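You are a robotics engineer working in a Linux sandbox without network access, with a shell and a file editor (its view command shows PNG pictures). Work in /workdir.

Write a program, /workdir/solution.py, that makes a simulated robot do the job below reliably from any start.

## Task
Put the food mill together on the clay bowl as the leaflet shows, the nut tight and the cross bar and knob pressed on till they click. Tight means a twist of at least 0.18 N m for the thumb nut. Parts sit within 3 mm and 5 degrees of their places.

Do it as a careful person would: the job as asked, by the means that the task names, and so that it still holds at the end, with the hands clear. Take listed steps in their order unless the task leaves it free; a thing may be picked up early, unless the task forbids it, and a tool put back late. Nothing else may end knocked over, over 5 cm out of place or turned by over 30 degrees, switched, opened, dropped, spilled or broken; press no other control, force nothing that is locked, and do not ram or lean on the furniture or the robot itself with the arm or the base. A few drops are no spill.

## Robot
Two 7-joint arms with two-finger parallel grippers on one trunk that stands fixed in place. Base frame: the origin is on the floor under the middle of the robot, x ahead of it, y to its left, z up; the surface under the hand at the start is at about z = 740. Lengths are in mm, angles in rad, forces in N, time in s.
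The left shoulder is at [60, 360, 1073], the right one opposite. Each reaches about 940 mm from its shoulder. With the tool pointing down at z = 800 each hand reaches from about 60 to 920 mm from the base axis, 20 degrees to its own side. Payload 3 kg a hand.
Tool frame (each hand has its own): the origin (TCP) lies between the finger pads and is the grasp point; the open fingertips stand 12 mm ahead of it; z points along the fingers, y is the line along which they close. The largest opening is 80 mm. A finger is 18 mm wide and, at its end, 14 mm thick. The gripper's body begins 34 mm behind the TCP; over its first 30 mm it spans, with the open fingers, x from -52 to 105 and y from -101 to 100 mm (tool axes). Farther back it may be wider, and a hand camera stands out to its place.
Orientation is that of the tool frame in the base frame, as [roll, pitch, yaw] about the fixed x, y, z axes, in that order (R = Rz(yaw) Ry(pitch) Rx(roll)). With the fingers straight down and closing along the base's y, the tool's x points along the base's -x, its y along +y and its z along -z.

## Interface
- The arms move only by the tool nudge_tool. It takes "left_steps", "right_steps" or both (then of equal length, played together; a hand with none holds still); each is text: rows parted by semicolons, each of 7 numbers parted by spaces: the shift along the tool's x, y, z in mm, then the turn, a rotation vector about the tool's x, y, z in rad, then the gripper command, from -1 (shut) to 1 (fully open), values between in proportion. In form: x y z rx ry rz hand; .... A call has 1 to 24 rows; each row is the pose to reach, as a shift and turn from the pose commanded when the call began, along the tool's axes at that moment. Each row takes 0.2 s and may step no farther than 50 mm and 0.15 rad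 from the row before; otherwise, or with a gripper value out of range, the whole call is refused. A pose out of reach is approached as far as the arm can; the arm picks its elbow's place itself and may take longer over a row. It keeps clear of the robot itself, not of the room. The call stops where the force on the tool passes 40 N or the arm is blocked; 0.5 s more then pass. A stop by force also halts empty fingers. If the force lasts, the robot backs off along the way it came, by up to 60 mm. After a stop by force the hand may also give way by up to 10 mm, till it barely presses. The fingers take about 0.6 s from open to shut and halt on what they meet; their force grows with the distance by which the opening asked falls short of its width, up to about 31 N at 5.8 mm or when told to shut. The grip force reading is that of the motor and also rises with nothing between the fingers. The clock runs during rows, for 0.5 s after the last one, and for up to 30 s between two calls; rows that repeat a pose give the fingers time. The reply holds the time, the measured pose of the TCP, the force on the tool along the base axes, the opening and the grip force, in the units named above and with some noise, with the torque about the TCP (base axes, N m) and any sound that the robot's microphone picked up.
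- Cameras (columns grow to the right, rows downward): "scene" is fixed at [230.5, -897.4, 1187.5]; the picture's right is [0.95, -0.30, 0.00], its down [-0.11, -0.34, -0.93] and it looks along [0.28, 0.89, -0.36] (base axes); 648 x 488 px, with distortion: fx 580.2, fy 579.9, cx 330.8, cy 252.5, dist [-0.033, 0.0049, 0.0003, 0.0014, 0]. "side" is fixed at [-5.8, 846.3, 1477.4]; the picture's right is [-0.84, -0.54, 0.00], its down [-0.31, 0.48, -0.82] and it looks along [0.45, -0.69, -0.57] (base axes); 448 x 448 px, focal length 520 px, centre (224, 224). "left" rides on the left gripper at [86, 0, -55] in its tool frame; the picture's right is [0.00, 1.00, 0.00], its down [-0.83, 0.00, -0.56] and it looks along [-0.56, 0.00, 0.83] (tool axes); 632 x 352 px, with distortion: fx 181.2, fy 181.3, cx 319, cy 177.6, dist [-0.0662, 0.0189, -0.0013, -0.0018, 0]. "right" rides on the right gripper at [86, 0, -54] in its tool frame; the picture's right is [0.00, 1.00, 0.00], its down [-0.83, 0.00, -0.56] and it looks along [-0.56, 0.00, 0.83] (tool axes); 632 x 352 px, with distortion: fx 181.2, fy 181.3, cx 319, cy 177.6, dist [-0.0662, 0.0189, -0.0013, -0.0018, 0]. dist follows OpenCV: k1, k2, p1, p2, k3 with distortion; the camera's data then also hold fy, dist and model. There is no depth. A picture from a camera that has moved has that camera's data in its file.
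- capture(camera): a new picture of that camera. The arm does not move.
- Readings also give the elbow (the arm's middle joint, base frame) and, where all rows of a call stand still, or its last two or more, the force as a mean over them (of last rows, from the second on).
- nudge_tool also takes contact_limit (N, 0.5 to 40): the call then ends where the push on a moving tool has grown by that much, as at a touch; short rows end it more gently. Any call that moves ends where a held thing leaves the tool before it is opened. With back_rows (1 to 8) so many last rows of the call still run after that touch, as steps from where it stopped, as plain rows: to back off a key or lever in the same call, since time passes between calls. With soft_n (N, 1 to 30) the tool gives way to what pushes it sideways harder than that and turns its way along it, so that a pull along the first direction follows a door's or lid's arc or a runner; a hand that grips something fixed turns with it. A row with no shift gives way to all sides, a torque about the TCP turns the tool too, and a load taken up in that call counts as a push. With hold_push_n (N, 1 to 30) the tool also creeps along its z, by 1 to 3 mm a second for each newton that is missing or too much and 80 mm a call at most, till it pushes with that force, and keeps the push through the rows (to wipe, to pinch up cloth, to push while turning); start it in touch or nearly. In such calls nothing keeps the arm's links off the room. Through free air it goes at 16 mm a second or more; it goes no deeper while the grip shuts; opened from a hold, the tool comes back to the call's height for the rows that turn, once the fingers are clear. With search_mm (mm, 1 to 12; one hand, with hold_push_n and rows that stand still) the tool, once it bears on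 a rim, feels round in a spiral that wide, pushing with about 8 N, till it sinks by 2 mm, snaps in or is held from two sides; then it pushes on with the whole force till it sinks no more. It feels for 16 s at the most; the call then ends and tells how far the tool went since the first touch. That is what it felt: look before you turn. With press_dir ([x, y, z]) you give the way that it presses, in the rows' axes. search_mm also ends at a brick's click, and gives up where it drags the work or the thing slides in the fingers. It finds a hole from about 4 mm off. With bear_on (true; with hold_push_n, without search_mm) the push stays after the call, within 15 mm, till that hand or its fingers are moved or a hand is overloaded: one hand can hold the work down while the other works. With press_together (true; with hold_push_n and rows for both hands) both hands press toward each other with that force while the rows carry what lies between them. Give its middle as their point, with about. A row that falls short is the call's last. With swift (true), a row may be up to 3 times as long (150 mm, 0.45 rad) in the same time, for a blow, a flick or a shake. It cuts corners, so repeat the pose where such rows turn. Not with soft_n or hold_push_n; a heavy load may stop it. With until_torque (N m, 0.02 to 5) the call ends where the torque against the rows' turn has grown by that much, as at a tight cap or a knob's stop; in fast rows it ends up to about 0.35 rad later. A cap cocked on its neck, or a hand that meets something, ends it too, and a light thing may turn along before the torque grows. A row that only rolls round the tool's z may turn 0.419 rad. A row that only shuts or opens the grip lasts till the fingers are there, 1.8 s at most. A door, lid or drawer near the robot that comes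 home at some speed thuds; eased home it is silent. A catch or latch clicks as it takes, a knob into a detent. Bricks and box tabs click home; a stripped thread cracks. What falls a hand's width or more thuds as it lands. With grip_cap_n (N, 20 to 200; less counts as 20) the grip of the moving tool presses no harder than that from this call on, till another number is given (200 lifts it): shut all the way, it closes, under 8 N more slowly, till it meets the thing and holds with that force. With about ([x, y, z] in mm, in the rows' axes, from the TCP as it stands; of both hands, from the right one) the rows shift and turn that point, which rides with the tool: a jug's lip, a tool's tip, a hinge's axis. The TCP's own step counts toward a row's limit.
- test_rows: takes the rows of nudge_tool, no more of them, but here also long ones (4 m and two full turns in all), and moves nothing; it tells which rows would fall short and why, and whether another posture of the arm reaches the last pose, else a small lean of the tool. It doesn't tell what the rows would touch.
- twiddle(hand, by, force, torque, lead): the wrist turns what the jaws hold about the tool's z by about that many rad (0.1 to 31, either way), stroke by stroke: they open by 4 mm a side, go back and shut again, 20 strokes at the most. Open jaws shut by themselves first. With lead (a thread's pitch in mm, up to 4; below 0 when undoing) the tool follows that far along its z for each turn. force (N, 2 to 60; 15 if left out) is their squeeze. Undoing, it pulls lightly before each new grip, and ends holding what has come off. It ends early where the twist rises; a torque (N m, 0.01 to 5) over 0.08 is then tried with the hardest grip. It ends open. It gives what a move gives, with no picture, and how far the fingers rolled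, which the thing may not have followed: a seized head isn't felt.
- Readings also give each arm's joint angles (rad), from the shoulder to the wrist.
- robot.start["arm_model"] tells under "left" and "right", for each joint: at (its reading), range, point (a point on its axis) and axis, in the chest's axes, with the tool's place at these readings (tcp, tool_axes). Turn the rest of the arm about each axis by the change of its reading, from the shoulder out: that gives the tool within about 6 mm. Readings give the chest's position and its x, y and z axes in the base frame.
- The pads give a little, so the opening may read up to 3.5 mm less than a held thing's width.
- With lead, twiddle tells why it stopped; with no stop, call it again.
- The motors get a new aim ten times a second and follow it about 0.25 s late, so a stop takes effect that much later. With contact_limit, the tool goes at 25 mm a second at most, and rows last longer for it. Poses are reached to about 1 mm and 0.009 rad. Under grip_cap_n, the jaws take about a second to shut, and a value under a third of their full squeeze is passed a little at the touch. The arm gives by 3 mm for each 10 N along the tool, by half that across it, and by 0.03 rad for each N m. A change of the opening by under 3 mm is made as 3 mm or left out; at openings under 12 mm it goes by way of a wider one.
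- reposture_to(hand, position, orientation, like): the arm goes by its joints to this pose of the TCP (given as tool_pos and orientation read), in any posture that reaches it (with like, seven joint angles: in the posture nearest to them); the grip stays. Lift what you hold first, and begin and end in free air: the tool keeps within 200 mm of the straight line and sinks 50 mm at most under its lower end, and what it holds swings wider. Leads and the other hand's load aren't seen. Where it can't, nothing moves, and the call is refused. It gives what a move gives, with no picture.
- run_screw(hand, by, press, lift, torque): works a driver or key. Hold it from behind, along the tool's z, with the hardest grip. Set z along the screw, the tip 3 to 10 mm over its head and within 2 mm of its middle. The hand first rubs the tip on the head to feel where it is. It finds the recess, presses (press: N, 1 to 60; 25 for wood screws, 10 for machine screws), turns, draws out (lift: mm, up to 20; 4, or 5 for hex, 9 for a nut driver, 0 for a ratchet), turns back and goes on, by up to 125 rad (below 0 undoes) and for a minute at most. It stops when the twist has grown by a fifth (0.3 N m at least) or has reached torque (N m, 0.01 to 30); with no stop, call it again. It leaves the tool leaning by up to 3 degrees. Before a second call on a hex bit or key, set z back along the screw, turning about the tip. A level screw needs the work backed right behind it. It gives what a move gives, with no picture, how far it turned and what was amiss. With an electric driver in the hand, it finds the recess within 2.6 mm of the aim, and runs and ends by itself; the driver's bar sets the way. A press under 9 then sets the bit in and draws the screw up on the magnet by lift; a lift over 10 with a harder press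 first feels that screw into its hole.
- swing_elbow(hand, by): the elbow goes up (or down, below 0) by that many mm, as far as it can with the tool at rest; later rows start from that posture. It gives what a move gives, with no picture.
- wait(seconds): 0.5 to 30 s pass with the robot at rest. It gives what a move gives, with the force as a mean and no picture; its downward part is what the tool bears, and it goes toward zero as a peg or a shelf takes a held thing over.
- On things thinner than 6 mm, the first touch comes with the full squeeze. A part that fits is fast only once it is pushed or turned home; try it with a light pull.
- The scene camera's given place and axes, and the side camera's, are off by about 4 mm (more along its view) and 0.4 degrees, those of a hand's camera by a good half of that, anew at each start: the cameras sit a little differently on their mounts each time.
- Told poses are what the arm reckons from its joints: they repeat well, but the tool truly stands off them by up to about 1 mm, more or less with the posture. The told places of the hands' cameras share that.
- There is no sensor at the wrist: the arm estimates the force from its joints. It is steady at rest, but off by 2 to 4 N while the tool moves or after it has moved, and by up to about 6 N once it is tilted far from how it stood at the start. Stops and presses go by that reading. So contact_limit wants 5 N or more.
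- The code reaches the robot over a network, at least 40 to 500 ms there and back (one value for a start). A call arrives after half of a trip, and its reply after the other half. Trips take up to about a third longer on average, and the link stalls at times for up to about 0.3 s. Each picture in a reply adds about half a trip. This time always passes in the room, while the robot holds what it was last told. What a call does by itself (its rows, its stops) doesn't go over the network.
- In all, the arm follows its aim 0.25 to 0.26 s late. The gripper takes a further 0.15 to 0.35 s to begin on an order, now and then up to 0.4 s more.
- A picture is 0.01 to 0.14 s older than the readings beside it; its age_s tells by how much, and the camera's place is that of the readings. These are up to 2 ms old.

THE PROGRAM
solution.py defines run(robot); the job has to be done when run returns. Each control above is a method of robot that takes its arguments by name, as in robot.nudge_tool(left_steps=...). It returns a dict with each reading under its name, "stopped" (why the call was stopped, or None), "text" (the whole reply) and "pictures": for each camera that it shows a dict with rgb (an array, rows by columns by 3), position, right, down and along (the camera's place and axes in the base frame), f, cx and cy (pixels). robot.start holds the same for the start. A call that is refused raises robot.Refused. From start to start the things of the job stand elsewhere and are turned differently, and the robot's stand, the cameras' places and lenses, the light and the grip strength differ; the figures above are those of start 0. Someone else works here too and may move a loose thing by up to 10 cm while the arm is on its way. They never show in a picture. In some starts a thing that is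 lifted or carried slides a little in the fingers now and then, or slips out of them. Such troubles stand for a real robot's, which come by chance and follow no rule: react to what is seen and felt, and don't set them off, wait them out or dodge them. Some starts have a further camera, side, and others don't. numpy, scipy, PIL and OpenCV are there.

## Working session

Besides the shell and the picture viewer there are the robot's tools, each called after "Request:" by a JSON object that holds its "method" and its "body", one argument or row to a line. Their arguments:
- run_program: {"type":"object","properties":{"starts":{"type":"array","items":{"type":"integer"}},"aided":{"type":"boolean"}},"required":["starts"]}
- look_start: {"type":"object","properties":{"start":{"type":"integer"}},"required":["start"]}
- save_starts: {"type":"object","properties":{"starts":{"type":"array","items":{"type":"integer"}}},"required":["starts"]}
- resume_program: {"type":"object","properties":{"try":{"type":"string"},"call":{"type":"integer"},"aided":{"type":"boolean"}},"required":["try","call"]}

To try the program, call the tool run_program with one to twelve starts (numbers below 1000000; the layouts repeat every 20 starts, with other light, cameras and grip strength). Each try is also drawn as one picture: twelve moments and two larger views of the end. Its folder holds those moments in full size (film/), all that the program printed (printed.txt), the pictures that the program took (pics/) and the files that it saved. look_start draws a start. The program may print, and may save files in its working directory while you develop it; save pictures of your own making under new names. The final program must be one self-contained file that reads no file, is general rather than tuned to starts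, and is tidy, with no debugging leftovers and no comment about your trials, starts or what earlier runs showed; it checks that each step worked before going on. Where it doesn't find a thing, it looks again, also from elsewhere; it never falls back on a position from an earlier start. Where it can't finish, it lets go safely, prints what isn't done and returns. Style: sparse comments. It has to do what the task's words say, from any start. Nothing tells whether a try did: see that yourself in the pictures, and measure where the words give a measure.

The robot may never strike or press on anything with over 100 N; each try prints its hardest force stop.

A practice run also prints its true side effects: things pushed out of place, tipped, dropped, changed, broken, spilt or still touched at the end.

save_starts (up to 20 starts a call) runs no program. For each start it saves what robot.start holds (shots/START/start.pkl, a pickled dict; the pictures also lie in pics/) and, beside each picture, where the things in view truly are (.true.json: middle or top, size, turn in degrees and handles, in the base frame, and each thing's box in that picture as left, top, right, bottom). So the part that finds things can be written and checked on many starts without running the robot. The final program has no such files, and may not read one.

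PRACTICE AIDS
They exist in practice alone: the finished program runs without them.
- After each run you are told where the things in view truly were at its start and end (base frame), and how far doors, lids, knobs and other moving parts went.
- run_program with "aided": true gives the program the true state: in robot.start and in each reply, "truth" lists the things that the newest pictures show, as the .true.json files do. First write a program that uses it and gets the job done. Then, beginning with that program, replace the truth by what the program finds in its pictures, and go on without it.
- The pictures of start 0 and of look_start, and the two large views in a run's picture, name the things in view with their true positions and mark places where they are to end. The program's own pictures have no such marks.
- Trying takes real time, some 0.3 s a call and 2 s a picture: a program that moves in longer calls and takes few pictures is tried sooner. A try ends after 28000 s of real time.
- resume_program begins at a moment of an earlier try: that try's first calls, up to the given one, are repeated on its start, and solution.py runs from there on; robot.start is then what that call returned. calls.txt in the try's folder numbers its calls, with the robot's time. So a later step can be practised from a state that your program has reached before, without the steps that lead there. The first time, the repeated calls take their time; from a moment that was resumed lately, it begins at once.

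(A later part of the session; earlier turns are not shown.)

```bash
cd /workdir && wc -l src/* && cat src/a_geom.py src/b_shape.py src/c_parts.py
```

```text
   96 src/a_geom.py
  122 src/b_shape.py
  169 src/c_parts.py
  284 src/d_vision.py
  192 src/e_arm.py
  166 src/f_plan.py
  200 src/g_scene.py
   86 src/g_screw.py
  578 src/h_job.py
 1893 total
"""Assembles the food mill on the clay bowl. Lengths in mm, angles in rad, forces in N."""
import collections
import contextlib
import copy
import functools
import itertools
import math
import operator

import cv2
import numpy as np
from scipy import ndimage
from scipy.spatial import KDTree
from scipy.spatial.transform import Rotation

UP = np.array([0.0, 0.0, 1.0])
TABLE = 740.0
first = operator.itemgetter(0)


# ---------------------------------------------------------------- geometry

def vec(*values):
    return np.array(values, float)


def unit(v):
    return v / np.maximum(np.linalg.norm(v, axis=-1, keepdims=True), 1e-9)


def norm(v):
    return float(np.linalg.norm(v))


def wrap(angle, period=2 * math.pi):
    return (angle + period / 2) % period - period / 2


def heading(v):
    return math.atan2(v[1], v[0])


def level(angle):
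    return vec(math.cos(angle), math.sin(angle), 0)


def turn(rotvec):
    return cv2.Rodrigues(np.asarray(rotvec, float))[0]


def rotvec(matrix):
    return Rotation.from_matrix(matrix).as_rotvec()


class Pose:
    def __init__(self, p=(0, 0, 0), R=np.eye(3)):
        self.p, self.R = np.array(p, float), np.array(R, float)

    def __matmul__(self, other):
        return Pose(self(other.p), self.R @ other.R)

    def __call__(self, points):
        return np.asarray(points, float) @ self.R.T + self.p

    @property
    def inv(self):
        return Pose(-self.R.T @ self.p, self.R.T)

    @property
    def yaw(self):
        return math.atan2(self.R[1, 0] - self.R[0, 1], self.R[0, 0] + self.R[1, 1])

    @property
    def tilt(self):
        return math.acos(np.clip(self.R[2, 2], -1, 1))

    def moved(self, shift=(0, 0, 0), spin=(0, 0, 0)):
        return Pose(self.p + shift, turn(spin) @ self.R)

    def raised(self, dz):
        return self.moved(dz * UP)

    def at_height(self, z):
        return self.raised(z - self.p[2])

    def apart(self, other):
        return norm(self.p - other.p), norm(rotvec(self.R @ other.R.T))


def upright(p, yaw=0.0):
    return Pose(p, turn(yaw * UP))


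def hand_pose(p, yaw, pitch=0.0, roll=0.0):
    """Fingers down, the camera looking along yaw; pitch swings the fingers on that way, roll to its left."""
    return Pose(p, turn(yaw * UP) @ turn([0, -pitch, 0]) @ turn([roll, 0, 0]) @ np.diag([-1.0, 1, -1]))


# ---------------------------------------------------------------- edge models

class Shape:
    """The edges of a part in its own frame: z up its axis, the origin in its underside."""

    def __init__(self):
        self.points, self.tangents, self.facing, self.averted = np.zeros((4, 0, 3))
        self.bands = np.zeros((0, 5))
        self.discs = np.zeros((0, 4))
        self.plates = []
        self.wells = []

    def curve(self, points, tangents, facing=0.0, averted=0.0):
        """An edge that shows where one face looks at the eye and the other away from it."""
        self.points = np.vstack([self.points, points])
        self.tangents = np.vstack([self.tangents, unit(tangents)])
        self.facing = np.vstack([self.facing, facing * np.ones_like(points)])
        self.averted = np.vstack([self.averted, averted * np.ones_like(points)])
        return self

    def line(self, a, b, facing=(0, 0, 0), step=1.5):
        a, b = vec(*a), vec(*b)
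        n = max(1, round((norm(b - a) - 1) / step))
        share = (np.arange(n)[:, None] + 1) / (n + 1)
        return self.curve(a + share * (b - a), np.tile(b - a, (n, 1)), vec(*facing))

    def ring(self, r, z, at=(0, 0), faces=(), span=(0, 2 * math.pi), rise=0.0):
        n = max(4, int(np.clip(4 * round(r), 20, 140) * (span[1] - span[0]) / 2 / math.pi))
        share = (np.arange(n) + 0.5) / n
        a = span[0] + share * (span[1] - span[0])
        radial = np.c_[np.cos(a), np.sin(a), np.zeros(n)]
        along = np.cross(UP, radial) * r * (span[1] - span[0]) + rise * UP
        normals = [out * radial + up * UP for out, up in faces]
        return self.curve(vec(*at, z) + r * radial + np.outer(share * rise, UP), along, *normals)

    def lathe(self, profile, at=(0, 0), solid=True, step=1.5):
        for (r0, z0), (r1, z1) in zip(profile, profile[1:]):
            if z1 > z0:
                n = max(1, round((z1 - z0) / step))
                share = (np.arange(n) + 0.5) / n
                rows = np.c_[np.tile(at, (n, 1)), r0 + share * (r1 - r0), z0 + share * (z1 - z0)]
                self.bands = np.vstack([self.bands, np.c_[rows, np.full(n, (r1 - r0) / (z1 - z0))]])
                if solid:
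                    self.discs = np.vstack([self.discs, rows, [*at, r0, z0], [*at, r1, z1]])
        return self

    def rounded(self, profile):
        """A turned body of which nothing but the outline shows."""
        faces = [(0, -1)] + [(z1 - z0, r0 - r1) for (r0, z0), (r1, z1) in zip(profile, profile[1:])] + [(0, 1)]
        for (r, z), below, above in zip(profile, faces, faces[1:]):
            if below[0] * above[1] > below[1] * above[0]:
                self.ring(r, z, faces=(below, above)).ring(r, z, faces=(above, below))
        return self.lathe(profile)

    def outline(self, corners, z, step=1.5):
        for a, b in zip(corners, corners[1:] + corners[:1]):
            self.line((*a, z), (*b, z), step=step)
        return self

    def plate(self, corners, z0, z1, step=1.5):
        """A convex plate; its corners run anticlockwise."""
        self.outline(corners, z1, step)
        for a, b in zip(corners, corners[1:] + corners[:1]):
            self.line((*a, z0), (*b, z0), unit(vec(b[1] - a[1], a[0] - b[0], 0)), step)
        self.plates.append((np.array(corners, float), z1))
        return self

    def hides(self, points, eye):
        rays = eye - points
        rise = np.where(np.abs(rays[:, 2]) < 1e-3, 1e-3, rays[:, 2])

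        def crossing(z):
            share = (z - points[:, 2, None]) / rise[:, None]
            between = (share * np.abs(rise[:, None]) > 0.4) & (share < 1)
            return points[:, None, :2] + share[..., None] * rays[:, None, :2], between

        xy, between = crossing(self.discs[:, 3])
        hidden = (between & (((xy - self.discs[:, :2]) ** 2).sum(2) < (self.discs[:, 2] - 0.25) ** 2)).any(1)
        for corners, z in self.plates:
            xy, between = crossing(z)
            side, off = unit(np.roll(corners, -1, 0) - corners), xy - corners
            hidden |= between[:, 0] & (side[:, 0] * off[..., 1] - side[:, 1] * off[..., 0] > -0.3).all(1)
        for r_in, r_out, z in self.wells:
            xy, between = crossing(z)
            inside = np.hypot(points[:, 0], points[:, 1]) < r_in
            reach = np.linalg.norm(xy[:, 0], axis=1)
            hidden |= between[:, 0] & np.where(inside, reach > r_in - 1, reach < r_out + 1)
        return hidden

    def edges(self, eye):
        """Points and tangents of all edges as seen from the eye, and which of them show."""
        at, r, z, slope = self.bands[:, :2], *self.bands[:, 2:].T
        to_eye = eye[:2] - at
        cosine = (r + slope * (eye[2] - z)) / np.maximum(np.linalg.norm(to_eye, axis=1), 1e-6)
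        points, tangents = [self.points], [self.tangents]
        shown = [(((eye - self.points) * self.facing).sum(1) >= 0) & (((eye - self.points) * self.averted).sum(1) <= 0)]
        for side in (-1, 1):
            a = np.arctan2(to_eye[:, 1], to_eye[:, 0]) + side * np.arccos(np.clip(cosine, -1, 1))
            points.append(np.c_[at[:, 0] + r * np.cos(a), at[:, 1] + r * np.sin(a), z])
            tangents.append(unit(np.cross(np.c_[np.cos(a), np.sin(a), -slope], eye - points[-1])))
            shown.append(np.abs(cosine) < 0.98)
        points = np.vstack(points)
        return points, np.vstack(tangents), np.hstack(shown) & ~self.hides(points, eye)


def box(x0, x1, y0, y1):
    return [(x0, y0), (x1, y0), (x1, y1), (x0, y1)]


def slab(x0, x1, y0, y1, z, step=5):
    """Points on a level rectangle."""
    xs, ys = (np.linspace(a, b, math.ceil((b - a) / step) + 1) for a, b in ((x0, x1), (y0, y1)))
    return np.array(list(itertools.product(xs, ys, [z])))


def turned(profile, at=(0, 0), step=5):
    """Points on a turned surface."""
    line = np.vstack([np.linspace(a, b, math.ceil(math.dist(a, b) / step) + 1) for a, b in zip(profile, profile[1:])])
    return np.array([vec(*at, z) + r * level(a) for r, z in line
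                     for a in np.linspace(0, 2 * math.pi, math.ceil(7 * r / step) + 2)[1:]])


# ---------------------------------------------------------------- the things

ROUND = 24
STANDING, LYING, INVERTED = range(3)
CRANK_PIN = 68.0
WALL_LEAN = 0.405


class Kind:
    """A thing's looks and bulk. Turns tells in how many yaws it is the same.

    Falls tells which way is down when it lies, and when it is upside down; heights, on what it may rest.
    """

    def __init__(self, name, colour, turns, shape, bulk, patch=None, heights=(0, 7), falls=(),
                 slack=(5, 5, 2, 0.01, 0.01, 0.1), crisp=1.0):
        self.name, self.colour, self.turns, self.shape, self.bulk = name, colour, turns, shape, np.vstack(bulk)
        self.patch, self.heights = self.bulk if patch is None else patch, heights
        self.slack, self.crisp = slack, crisp
        self.middle = (self.bulk.min(0) + self.bulk.max(0)) / 2
        self.rests = [self.resting(vec(*down)) for down in (-UP, *falls)]

    def resting(self, down):
        pose = Pose(R=turn(unit(np.cross(UP, down) + (1e-6, 0, 0)) * math.acos(-down[2])))
        return pose.moved(np.r_[-pose(self.middle)[:2], TABLE - self.lowest(pose)])

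    def lowest(self, pose):
        return min(pose.p[2], pose(self.bulk)[:, 2].min())

    def posture(self, pose):
        return int(np.argmin([abs(rest.tilt - pose.tilt) for rest in self.rests]))

    def hover(self, pose):
        """How far the thing is above, or below, the nearest surface that it may rest on."""
        return min((self.lowest(pose) - TABLE - height for height in self.heights), key=abs)

    @functools.cache
    def template(self, rest):
        """The edges as seen from above, spots of the thing's colour, and a halo round them."""
        patch = rest(self.patch)
        points, tangents, shown = self.shape.edges(rest.inv(patch.mean(0) + 3000 * UP))
        picked = np.flatnonzero(shown)[::max(1, shown.sum() // 45)]
        tops = {tuple(cell): point for point in patch[patch[:, 2].argsort()] for cell in [(point[:2] / 4).round()]}
        tops = np.array([tops[cell] for cell in sorted(tops)])
        corners = cv2.convexHull(np.float32(tops[:, :2]))[:, 0]
        outline = np.vstack([np.linspace(a, b, math.ceil(math.dist(a, b) / 2), endpoint=False)
                             for a, b in zip(corners, np.roll(corners, -1, 0))])
        outward = unit(np.roll(outline, 2, 0) - np.roll(outline, -2, 0)) @ [[0, 1], [-1, 0]]
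        halo = (outline + 7 * outward)[::max(1, len(outline) // 16)]
        nearest = np.linalg.norm(halo[:, None] - tops[:, :2], axis=2).argmin(1)
        spots = np.vstack([np.random.default_rng(0).permutation(some)[:14] for some in (tops, patch)])
        spots -= 2 * unit(spots - patch.mean(0))
        return rest(points[picked]), tangents[picked] @ rest.R.T, spots, np.c_[halo, tops[nearest, 2]]

    def yaws(self, rest):
        turns = 1 if self.posture(rest) == LYING else self.turns
        if turns == ROUND:
            return [0.0]
        span = 2 * math.pi / turns
        return np.linspace(0, span, math.ceil(span * np.linalg.norm(self.bulk, axis=1).max() / 7), endpoint=False)


def bowl_kind():
    shape = Shape().ring(95.1, 79.5).ring(89.1, 79.5)
    return Kind("bowl", "clay", ROUND, shape, [turned([(50, 0), (80, 35), (95, 70), (95, 81), (89, 81)])],
                turned([(0, 8), (45, 8), (75, 38), (92, 80)]), heights=(0,))


def hopper_marks():
    """The edges by which the hopper's yaw shows: its ears with their posts, and its handle."""
    shape = Shape()
    shape.wells.append((82.4, 86.5, 69.4))
    for k in (-1, 1):
        shape.line((k * 103.3, -11.4, 69.4), (k * 103.3, 11.4, 69.4)).lathe([(3.5, 70), (3.5, 79)], (k * 95, 0))
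        for y in (-11.4, 11.4):
            shape.line((k * 87, y, 69.4), (k * 103.3, y, 69.4))
        shape.line((k * 7.5, -88, 61.7), (k * 7.5, -101, 61.7))
        for z, facing in ((65.1, -k), (54.3, k)):
            shape.line((k * 10.4, -110, z), (k * 10.4, -184, z), (facing, 0, 0), step=4)
    return shape


def hopper_kind():
    shape, handle = hopper_marks().ring(82.4, 69.4).ring(48, 2.7), slab(-11, 11, -193, -103, 61)
    bulk = [turned([(48, 2), (56, 2), (82.4, 64), (86.5, 69.4), (82.4, 69.4)]), slab(-7, 7, -103, -86, 63),
            handle + 7 * UP, handle - 8 * UP]
    for k in (-1, 1):
        shape.ring(86.5, 69.4, span=(k * 0.16, k * (math.pi - 0.16))[::k])
        bulk += [slab(-8, 8, -11.4, 11.4, 69.4) + (k * 95, 0, 0), turned([(3.5, 72), (3.5, 81)], (k * 95, 0))]
    bulk += [upright((0, 0, 0), math.radians(a))(slab(68, 105, -7, 7, z)) for a in (-30, 90, 210) for z in (18, 32)]
    return Kind("hopper", "green", 1, shape, bulk, handle, heights=(0,))


def sieve_kind():
    shape = Shape().ring(54, 2.4).lathe([(6, 3), (6, 18)]).ring(6, 18.5).ring(3.9, 21)
    return Kind("sieve", "steel", ROUND, shape, [turned([(54, 0), (54, 2.4), (6, 2.4), (6, 21), (0, 21)])])


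def paddle_kind():
    shape = Shape().lathe([(12.7, 12), (12.7, 26)]).ring(12.7, 27).lathe([(6, 26), (6, 74)]).ring(6, 74)
    shape.outline(box(-4.15, 4.15, -4.15, 4.15), 81.3).lathe([(3, 81), (3, 91)]).ring(1.9, 92)
    bulk = [turned([(12.7, 0), (12.7, 27), (6, 27), (6, 80), (3, 81), (3, 92)], step=4)]
    for start in (0, math.pi):
        shape.ring(50, 2.1, span=(start, start + 2), rise=16.8)
        for a, z in ((start, 2.1), (start + 2, 18.9)):
            shape.line(15 * level(a) + z * UP, 49 * level(a) + z * UP)
        bulk += [[r * level(start + a) + (2.1 + 8.4 * a) * UP for r in range(15, 51, 5) for a in np.linspace(0, 2, r // 2)]]
    return Kind("paddle", "steel", 2, shape, bulk, falls=[(-0.824, 0.37, 0.429)])


def spring_kind():
    shape = Shape().lathe([(9.5, 1), (9.5, 34)]).ring(9.5, 33.5).ring(9.5, 1)
    return Kind("spring", "coil", ROUND, shape, [turned([(9.7, 0), (9.7, 35), (7.5, 35)], step=3)],
                falls=[(0, -1, 0)], slack=(0.4, 0.4, 0.1, 0.003, 0.003, 0.01), crisp=0.1)


def bar_kind():
    shape = Shape().plate(box(-103.4, 103.4, -12, 12), 0, 8, step=3)
    shape.ring(4.25, 8, (95, 0)).ring(4.25, 8, (-95, 0)).ring(6.8, 8)
    return Kind("bar", "green", 2, shape, [slab(-104, 104, -12, 12, z, 4) for z in (0, 8)], heights=(0, 15))


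def crank_kind():
    pin = (CRANK_PIN, 0)
    shape = Shape().outline(box(-4.8, 4.8, -4.8, 4.8), 7.5).lathe([(4, 8), (4, 24)], pin).ring(4, 24.5, pin)
    shape.ring(2.5, 26, pin).line((-11, -5, 7.5), (-11, 5, 7.5)).line((78, -3, 7.5), (78, 3, 7.5))
    for k in (-1, 1):
        shape.line((-5, k * 10.6, 7.5), (73, k * 7.9, 7.5)).line((-5, k * 10.6, 0), (73, k * 7.9, 0), (0, k, 0))
    shape.plates.append((np.array([(-10, -10.5), (77, -7.6), (77, 7.6), (-10, 10.5)]), 7.5))
    bulk = [slab(-11, 78, -9, 9, z, 4) for z in (0, 7.5)] + [turned([(4, 10), (4, 26)], pin, step=3)]
    return Kind("crank", "steel", 1, shape, bulk, heights=(0, 7, 15))


def nut_kind():
    profile = [(7.5, 0), (7.5, 4), (12.8, 4), (12.8, 15)]
    shape = Shape().lathe(profile).ring(12.8, 15).ring(3.25, 15).ring(12.8, 4).ring(7.5, 0).ring(3.25, 0)
    return Kind("nut", "brass", ROUND, shape, [turned([(4, 0), *profile, (4, 15)], step=3)], falls=[(0, -1, 0), UP])


def knob_kind():
    profile = [(11.7, 0), (11.8, 18.1), (15.6, 24), (15.6, 32.8), (14.6, 35), (12.8, 37.1)]
    return Kind("knob", "green", ROUND, Shape().rounded(profile), [turned(profile + [(0, 38)], step=3)],
                falls=[(0, -0.987, -0.16), UP])


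def board_kind():
    shape = Shape().outline(box(-135, 135, -75, 75), 7, step=8)
    top = slab(-135, 135, -75, 75, 7)
    bulk = [top, turned([(6, 7), (6, 17), (0, 17)], (100, -41))]
    for x in (-85, -35, 40):
        shape.line((x - 4, -66, 15), (x - 4, 66, 15), step=8).line((x + 4, -66, 15), (x + 4, 66, 15), step=8)
        bulk.append(slab(x - 4, x + 4, -71, 71, 15))
    return Kind("board", "wood", 1, shape, bulk, top, heights=(0,))


def leaflet_kind():
    lean = Pose((0, -96.5, 3), turn([1.05, 0, 0]))
    shape = Shape().line((-210, -96.5, 3), (210, -96.5, 3), step=10)
    for x in (-210, 210):
        shape.line(lean((x, 0, 0)), lean((x, 130, 0)), step=10)
    bulk = [lean(slab(-211, 211, 0, 303, 0, 8)), slab(-211, 211, -96, 96, 4, 12)]
    return Kind("leaflet", "steel", 1, shape, bulk, lean(slab(-210, 210, 0, 40, 0)), heights=(0,))


BOWL, HOPPER, SIEVE, PADDLE, SPRING = bowl_kind(), hopper_kind(), sieve_kind(), paddle_kind(), spring_kind()
BAR, CRANK, NUT, KNOB, BOARD, LEAFLET = bar_kind(), crank_kind(), nut_kind(), knob_kind(), board_kind(), leaflet_kind()
BOWL_RIM, BOWL_SILHOUETTE, HOPPER_MARKS = Shape().ring(95.1, 79.5), Shape().ring(96.1, 79.5), hopper_marks()
```

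```bash
cd /workdir && cat src/d_vision.py
```

```text
# ---------------------------------------------------------------- pictures

MOUNT = Pose([85.65, 0, -54.55], Rotation.from_euler("xyz", [-34.22, 0, 90], degrees=True).as_matrix())
TINTS = {"table": (0, 0), "steel": (0.31, -0.02), "green": (0.09, 0.36), "brass": (1.05, 0.22),
         "wood": (0.85, 0.07), "clay": (1.3, -0.12)}
COLOURS = [*TINTS, "coil"]


def chroma(rgb):
    red, green, blue = np.moveaxis(np.log(cv2.GaussianBlur(rgb.astype(np.float32), (0, 0), 0.7) + 6), 2, 0)
    return np.dstack([red - blue, green - (red + blue) / 2])


def camera_pose(picture):
    axes = np.array([picture["right"], picture["down"], picture["along"]]).T
    return Pose(picture["position"], Rotation.from_matrix(axes).as_matrix())


def sample(image, uv, how=cv2.INTER_LINEAR):
    return cv2.remap(image, np.asarray(uv, np.float32), None, how)


def slopes(image):
    return cv2.Scharr(image, -1, 1, 0) / 32, cv2.Scharr(image, -1, 0, 1) / 32


class View:
    """One picture of a hand camera."""

    def __init__(self, picture, tool, mount, gap, table_tint):
        self.rgb, self.tool, self.mount, self.gap = picture["rgb"].astype(np.float32), tool, mount, gap
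        self.pose = tool @ mount
        self.focal = vec(picture["f"], picture.get("fy", picture["f"]))
        self.centre = vec(picture["cx"], picture["cy"])
        self.dist = picture.get("dist", np.zeros(5))
        smooth = cv2.GaussianBlur(self.rgb, (0, 0), 0.7)
        self.slopes = slopes(smooth)
        tint = chroma(self.rgb) - table_tint
        misfit = np.dstack([((tint - t) ** 2 * (1, 6)).sum(2) for t in TINTS.values()]).astype(np.float32)
        likeness = np.exp((misfit.min(2, keepdims=True) - misfit) / 0.04)
        shares = likeness / likeness.sum(2, keepdims=True)
        sparkle = np.sqrt(np.abs(cv2.cornerMinEigenVal(np.log(smooth.mean(2) + 20), 3, 3)))
        self.colours = np.dstack([shares, np.clip(sparkle / 0.04 - 0.4, 0, 1) * (0.3 + 0.7 * shares[..., 1])])
        self.clear = self.past_the_hand()

    def past_the_hand(self):
        clear = np.ones(self.rgb.shape[:2], np.uint8)
        clear[:3] = clear[:, :3] = clear[:, -3:] = 0
        clear[round(self.pixels(self.mount.inv([20, 0, -33]))[1]):] = 0
        for side in (-1, 1):
            for joint in (((0, 15, 12), (0, 17, -7)), ((7, 17, -7), (13, 27, -22)), ((11, 27, -22), (11, 27, -40))):
                corners = [(x, side * (self.gap / 2 + y), z) for x in (-10, 10) for *ys, z in joint for y in ys]
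                cv2.fillConvexPoly(clear, cv2.convexHull(np.int32(self.pixels(self.mount.inv(corners)).round())), 0)
        return cv2.erode(clear, np.ones((3, 3))).astype(np.float32)

    def from_tool(self, tool):
        """The same picture in a frame in which the tool has this pose."""
        view = copy.copy(self)
        view.pose = tool @ self.mount
        return view

    def without(self, points):
        """The same picture, blind round the points."""
        view, points = copy.copy(self), self.pose.inv(points)
        view.clear = self.clear.copy()
        for uv, depth in zip(np.int32(self.pixels(points).round()).tolist(), points[:, 2]):
            cv2.circle(view.clear, uv, round(2 + 4 * self.focal[0] / max(depth, 15)), 0, -1)
        return view

    def silhouettes(self):
        """The same picture with no edges but those between the table and other things."""
        view, table = copy.copy(self), cv2.GaussianBlur(np.dstack([100 * self.colours[..., 0]] * 3), (0, 0), 0.7)
        view.slopes = slopes(table)
        return view

    def pixels(self, points):
        depth = np.maximum(points[..., 2], 1)
        x, y = np.clip(points[..., 0] / depth, -3, 3), np.clip(points[..., 1] / depth, -3, 3)
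        k1, k2, p1, p2 = self.dist[:4]
        r2 = x * x + y * y
        swell = 1 + k1 * r2 + k2 * r2 * r2
        bent = x * swell + 2 * p1 * x * y + p2 * (r2 + 2 * x * x), y * swell + p1 * (r2 + 2 * y * y) + 2 * p2 * x * y
        return self.centre + self.focal * np.stack(bent, -1)

    def project(self, points):
        return self.pixels(self.pose.inv(points))

    def sees(self, points):
        return sample(self.clear, self.project(points)[None])[0] > 0.9

    def contrast(self, colour, points):
        """The share of the colour within the points' outline, less its share just outside."""
        uv = self.project(points)
        hull = cv2.convexHull(np.int32((16 * uv.clip(-500, 1500)).round()))
        zones = np.zeros(self.clear.shape, np.uint8)
        for zone, width in ((2, round(8 + 1200 / max(norm(points[0] - self.pose.p), 60))), (0, 3)):
            cv2.polylines(zones, [hull], True, zone, width, shift=4)
        zones = cv2.fillConvexPoly(zones, hull, 1, shift=4) * self.clear
        share = self.colours[..., COLOURS.index(colour)]
        inside, outside = share[zones == 1], share[zones == 2]
        return inside.mean() - outside.mean() if min(len(inside), len(outside)) > 20 else 0.0

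    def find_edges(self, uv, normals, reach):
        """For each pixel, the way along its normal to the best edge nearby, and that edge's strength."""
        steps = np.arange(-reach - 0.5, reach + 0.51, 0.5)
        gx, gy = (sample(g, uv[:, None] + steps[:, None] * normals[:, None], cv2.INTER_CUBIC) for g in self.slopes)
        nx, ny = normals.T[:, :, None, None]
        across = np.linalg.norm(gx * nx + gy * ny, axis=2)
        clean = np.maximum(across - 1.5 * np.linalg.norm(gx * ny - gy * nx, axis=2), 0)
        peak = (across[:, 1:-1] >= across[:, :-2]) & (across[:, 1:-1] > across[:, 2:])
        merit = peak * np.sqrt(clean[:, 1:-1]) * np.exp(-(steps[1:-1] / reach) ** 2)
        row, best = np.arange(len(uv)), merit.argmax(1) + 1
        before, at, after = (across[row, best + k] for k in (-1, 0, 1))
        offset = steps[best] + np.clip(0.25 * (before - after) / np.minimum(before - 2 * at + after, -1e-6), -1, 1)
        return offset, np.clip((clean[row, best] - 1.5) / 5, 0, 1) * (merit.max(1) > 0)


def calibrate(views):
    """The camera's true place on the hand, from where the dark pads of the open fingers show."""
    edges = (((8.2, 49.9, -4.2), (8.2, 49.8, 9.1), (0, 1, 0)), ((7, 48.9, -5.15), (-8.3, 48.9, -5.15), (0, 1, 0)),
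             ((-9.3, 43, -5.15), (-9.3, 48, -5.15), (-1, 0, 0)), ((8.2, 42, 10.15), (8.2, 48.5, 10.15), (0, 0, 1)))
    outside, inside = (np.vstack([(np.linspace(a, b, 8) + k * vec(*out)) * (1, side, 1)
                                  for a, b, out in edges for side in (-1, 1)]) for k in (0.5, -0.5))
    grey = cv2.GaussianBlur(np.mean([view.rgb.mean(2) for view in views], 0), (0, 0), 0.6)
    shift = np.zeros(3)
    for step in (1, 0.2, 0.05):
        shifts = shift + step * np.mgrid[-8:9, -8:9, -8:9].reshape(3, -1).T
        light, dark = (sample(grey, views[0].pixels(MOUNT.inv(points - shifts[:, None])), cv2.INTER_CUBIC)
                       for points in (outside, inside))
        shift = shifts[np.sqrt(np.maximum(light - dark, 0)).sum(1).argmax()]
    return MOUNT.moved(shift)


def matches(shape, pose, view, others, reach):
    """Pairs the shape's edges with the picture's: offsets, strengths and their change with the pose."""
    points, tangents, shown = shape.edges(pose.inv(view.pose.p))
    points, tangents = pose(points[shown]), tangents[shown] @ pose.R.T
    shown = view.sees(points) if len(points) else np.zeros(0, bool)
    for other, where in others:
        shown &= ~other.hides(where.inv(points), where.inv(view.pose.p))
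    if shown.sum() < 4:
        return np.zeros(0), np.zeros(0), np.zeros((0, 6))
    points, tangents = points[shown], tangents[shown]
    uv = view.project(points)
    slope = np.stack([view.project(points + 0.01 * axis) - uv for axis in np.eye(3)], -1) / 0.01
    along = unit(np.einsum("nij,nj->ni", slope, tangents))
    normals = np.c_[along[:, 1], -along[:, 0]]
    change = np.einsum("ni,nij->nj", normals, slope)
    return *view.find_edges(uv, normals, reach), np.c_[change, np.cross(points - pose.p, change)]


def fit(shape, guess, views, slack, others=(), reaches=(6, 6, 4, 3, 2, 2, 1.5)):
    """Moves the shape onto the pictures' edges, held to the guess by the slack in x, y, z and the three turns.

    Returns its support, the share of the shape's edges that the pictures bear out, and the pose.
    """
    pose, hold = guess, np.diag(1 / np.maximum(slack, 1e-4) ** 2)
    for reach in reaches:
        offset, strength, change = map(np.concatenate, zip(*(matches(shape, pose, v, others, reach) for v in views)))
        if len(offset) < 12:
            return 0.0, guess
        away = np.r_[pose.p - guess.p, rotvec(pose.R @ guess.R.T)]
        step = np.zeros(6)
        for _ in range(3):
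            weight = 0.7 * strength / (1 + ((offset - change @ step) / (reach / 4)) ** 2)
            step = np.linalg.solve(change.T @ (change * weight[:, None]) + hold,
                                   change.T @ (offset * weight) - hold @ away)
        pose = pose.moved(step[:3], step[3:])
    return float(np.mean(np.sqrt(strength) * np.exp(-((offset - change @ step) / 0.8) ** 2))), pose


class Chart:
    """What several views show of a patch of the table, in level layers."""

    CELL, RIM = 2.0, 130

    def __init__(self, views, low, high):
        self.views, self.low, self.layers = views, vec(*low), {}
        self.size = tuple(8 * np.ceil((vec(*high) - self.low) / self.CELL / 8).astype(int))

    def places(self, cells):
        return self.low + self.CELL * np.asarray(cells, float)

    def layer(self, z):
        """The share of each colour, then the strength of edges as cosine and sine of twice their direction."""
        z = 4 * round(z / 4)
        if z not in self.layers:
            coarse = self.places(np.moveaxis(np.mgrid[:self.size[0]:8, :self.size[1]:8], 0, 2) + 3.5)
            points = np.dstack([coarse, np.full(coarse.shape[:2], z)])
            total, weights = 0, 1e-3
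            for view in self.views:
                ray = view.pose.p - points
                nearness = (ray[..., 2] / np.linalg.norm(ray, axis=2)) ** 4
                grid = cv2.resize(np.dstack([view.project(points), nearness]).astype(np.float32), self.size[::-1])
                uv = np.ascontiguousarray(grid[..., :2])
                weight = (grid[..., 2] * sample(view.clear, uv))[..., None]
                gx, gy = (cv2.Sobel(sample(view.rgb, uv), -1, *d, scale=1 / 8) for d in ((0, 1), (1, 0)))
                xx, yy, xy = (cv2.transform(g, np.ones((1, 3))) for g in (gx * gx, gy * gy, gx * gy))
                edges = np.dstack([yy - xx, -2 * xy]) / (xx + yy + 40)[..., None]
                total = total + weight * np.dstack([sample(view.colours, uv), edges])
                weights = weights + weight
            self.layers[z] = np.moveaxis(cv2.GaussianBlur(total / weights, (0, 0), 0.6), 2, 0).astype(np.float16)
        return self.layers[z]

    def cover(self, points, margin):
        """The cells that lie within the margin of the points' outline."""
        cells = np.int32(((points[:, :2] - self.low) / self.CELL).round())[:, ::-1]
        hull = cv2.convexHull(np.ascontiguousarray(cells))
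        mask = cv2.fillConvexPoly(np.zeros(self.size, np.uint8), hull, 1)
        return cv2.polylines(mask, [hull], True, 1, max(1, round(2 * margin / self.CELL))) > 0

    def search(self, kind, rest, allowed, height=0, count=3):
        """The likeliest poses of a thing that lies as in the rest pose, turned and shifted on the level."""
        rows, columns = np.nonzero(allowed)
        if not len(rows):
            return []
        corner, size = np.array([rows.min(), columns.min()]), (np.ptp(rows) + 1, np.ptp(columns) + 1)
        padded = functools.cache(lambda z, channel: np.pad(self.layer(z)[channel].astype(np.float32), self.RIM))
        colour = COLOURS.index(kind.colour)
        points, tangents, spots, halo = kind.template(rest)
        best, best_yaw = np.full(size, -1, np.float32), np.zeros(size, np.float32)
        for yaw in kind.yaws(rest):
            spin = upright((0, 0, 0), yaw)
            twice = 2 * (np.arctan2(tangents[:, 1], tangents[:, 0]) + yaw)
            terms = ((points, -2, kind.crisp * np.cos(twice)), (points, -1, kind.crisp * np.sin(twice)),
                     (spots, colour, np.full(len(spots), 0.6)), (halo, colour, np.full(len(halo), -0.6)))
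            score = np.zeros(size, np.float32)
            for where, channel, weights in terms:
                cells = (self.RIM + corner + spin(where)[:, :2] / self.CELL).round().astype(int)
                for (i, j), z, weight in zip(cells, where[:, 2] + height, weights / len(where)):
                    cv2.scaleAdd(padded(4 * round(z / 4), channel)[i:i + size[0], j:j + size[1]], weight, score, score)
            best_yaw[score > best] = yaw
            best = np.maximum(best, score)
        best[~allowed[corner[0]:, corner[1]:][:size[0], :size[1]]] = -1
        peaks = np.argwhere((best == ndimage.maximum_filter(best, 9)) & (best > 0.1))
        peaks = sorted(map(tuple, peaks), key=lambda cell: -best[cell])[:count]
        return [(float(best[c]), upright((*self.places(corner + c), height), best_yaw[c]) @ rest) for c in peaks]

    def table_top(self):
        labels, count = ndimage.label(self.layer(TABLE)[0] > 0.7)
        largest = labels == 1 + np.argmax(np.bincount(labels.ravel(), minlength=2)[1:])
        return self.cover(self.places(np.argwhere(largest)), 1) if count else largest


def standout(colour, points, views):
    return np.mean([view.contrast(colour, points) for view in views])


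def judge(kind, guess, views, slack, others=(), reaches=(6, 6, 4, 3, 2, 2, 1.5)):
    """Fits the thing, and rates the result by its edges and by its colour against that of its surroundings."""
    support, pose = fit(kind.shape, guess, views, slack, others, reaches)
    return kind.crisp * support + (1.5 - kind.crisp) * standout(kind.colour, pose(kind.patch), views), pose


def nearest_views(views, point, count=5):
    return sorted((v for v in views if v.sees(point[None])[0]), key=lambda v: norm(v.pose.p - point))[:count] or views


def find(kind, chart, allowed, board=None, last=None):
    """The best rated pose of the thing in the allowed cells. A leaning or fallen pose has to fit clearly better."""
    on_board = beside_board = allowed
    if board is not None and len(kind.heights) > 1:
        on_board = allowed & chart.cover(board(BOARD.patch), 4)
        beside_board = allowed & ~chart.cover(board(BOARD.patch * 0.95), 1)

    def likely(rest):
        guesses = [guess for height in kind.heights
                   for _, guess in chart.search(kind, rest, on_board if height else beside_board, height, 2)]
        if kind in (BOARD, CRANK) or (kind is NUT and kind.posture(rest) == LYING):
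            guesses += [Pose(guess(kind.middle)) @ upright((0, 0, 0), math.pi) @ Pose(-guess(kind.middle)) @ guess
                        for guess in guesses]
        return guesses

    def rated(guess, slack, handicap):
        rating, pose = judge(kind, guess, nearest_views(chart.views, guess(kind.middle)), slack)
        return rating - handicap - 0.03 * np.clip(abs(kind.hover(pose)) - 1, 0, 3), rating, pose

    guesses = [guess for rest in kind.rests for guess in likely(rest)] + [last] * (last is not None)
    found = [rated(guess, kind.slack, 0.06 * (guess.tilt > 0.04)) for guess in guesses]
    if kind not in (BOWL, BOARD, LEAFLET, SPRING):
        found += [rated(guess, (5, 5, 5, 0.15, 0.15, 0.1), 0.06 + 0.06 * (guess.tilt > 0.6)) for guess in guesses]
    return max(found, key=first, default=(0, 0.0, None))[1:]
```

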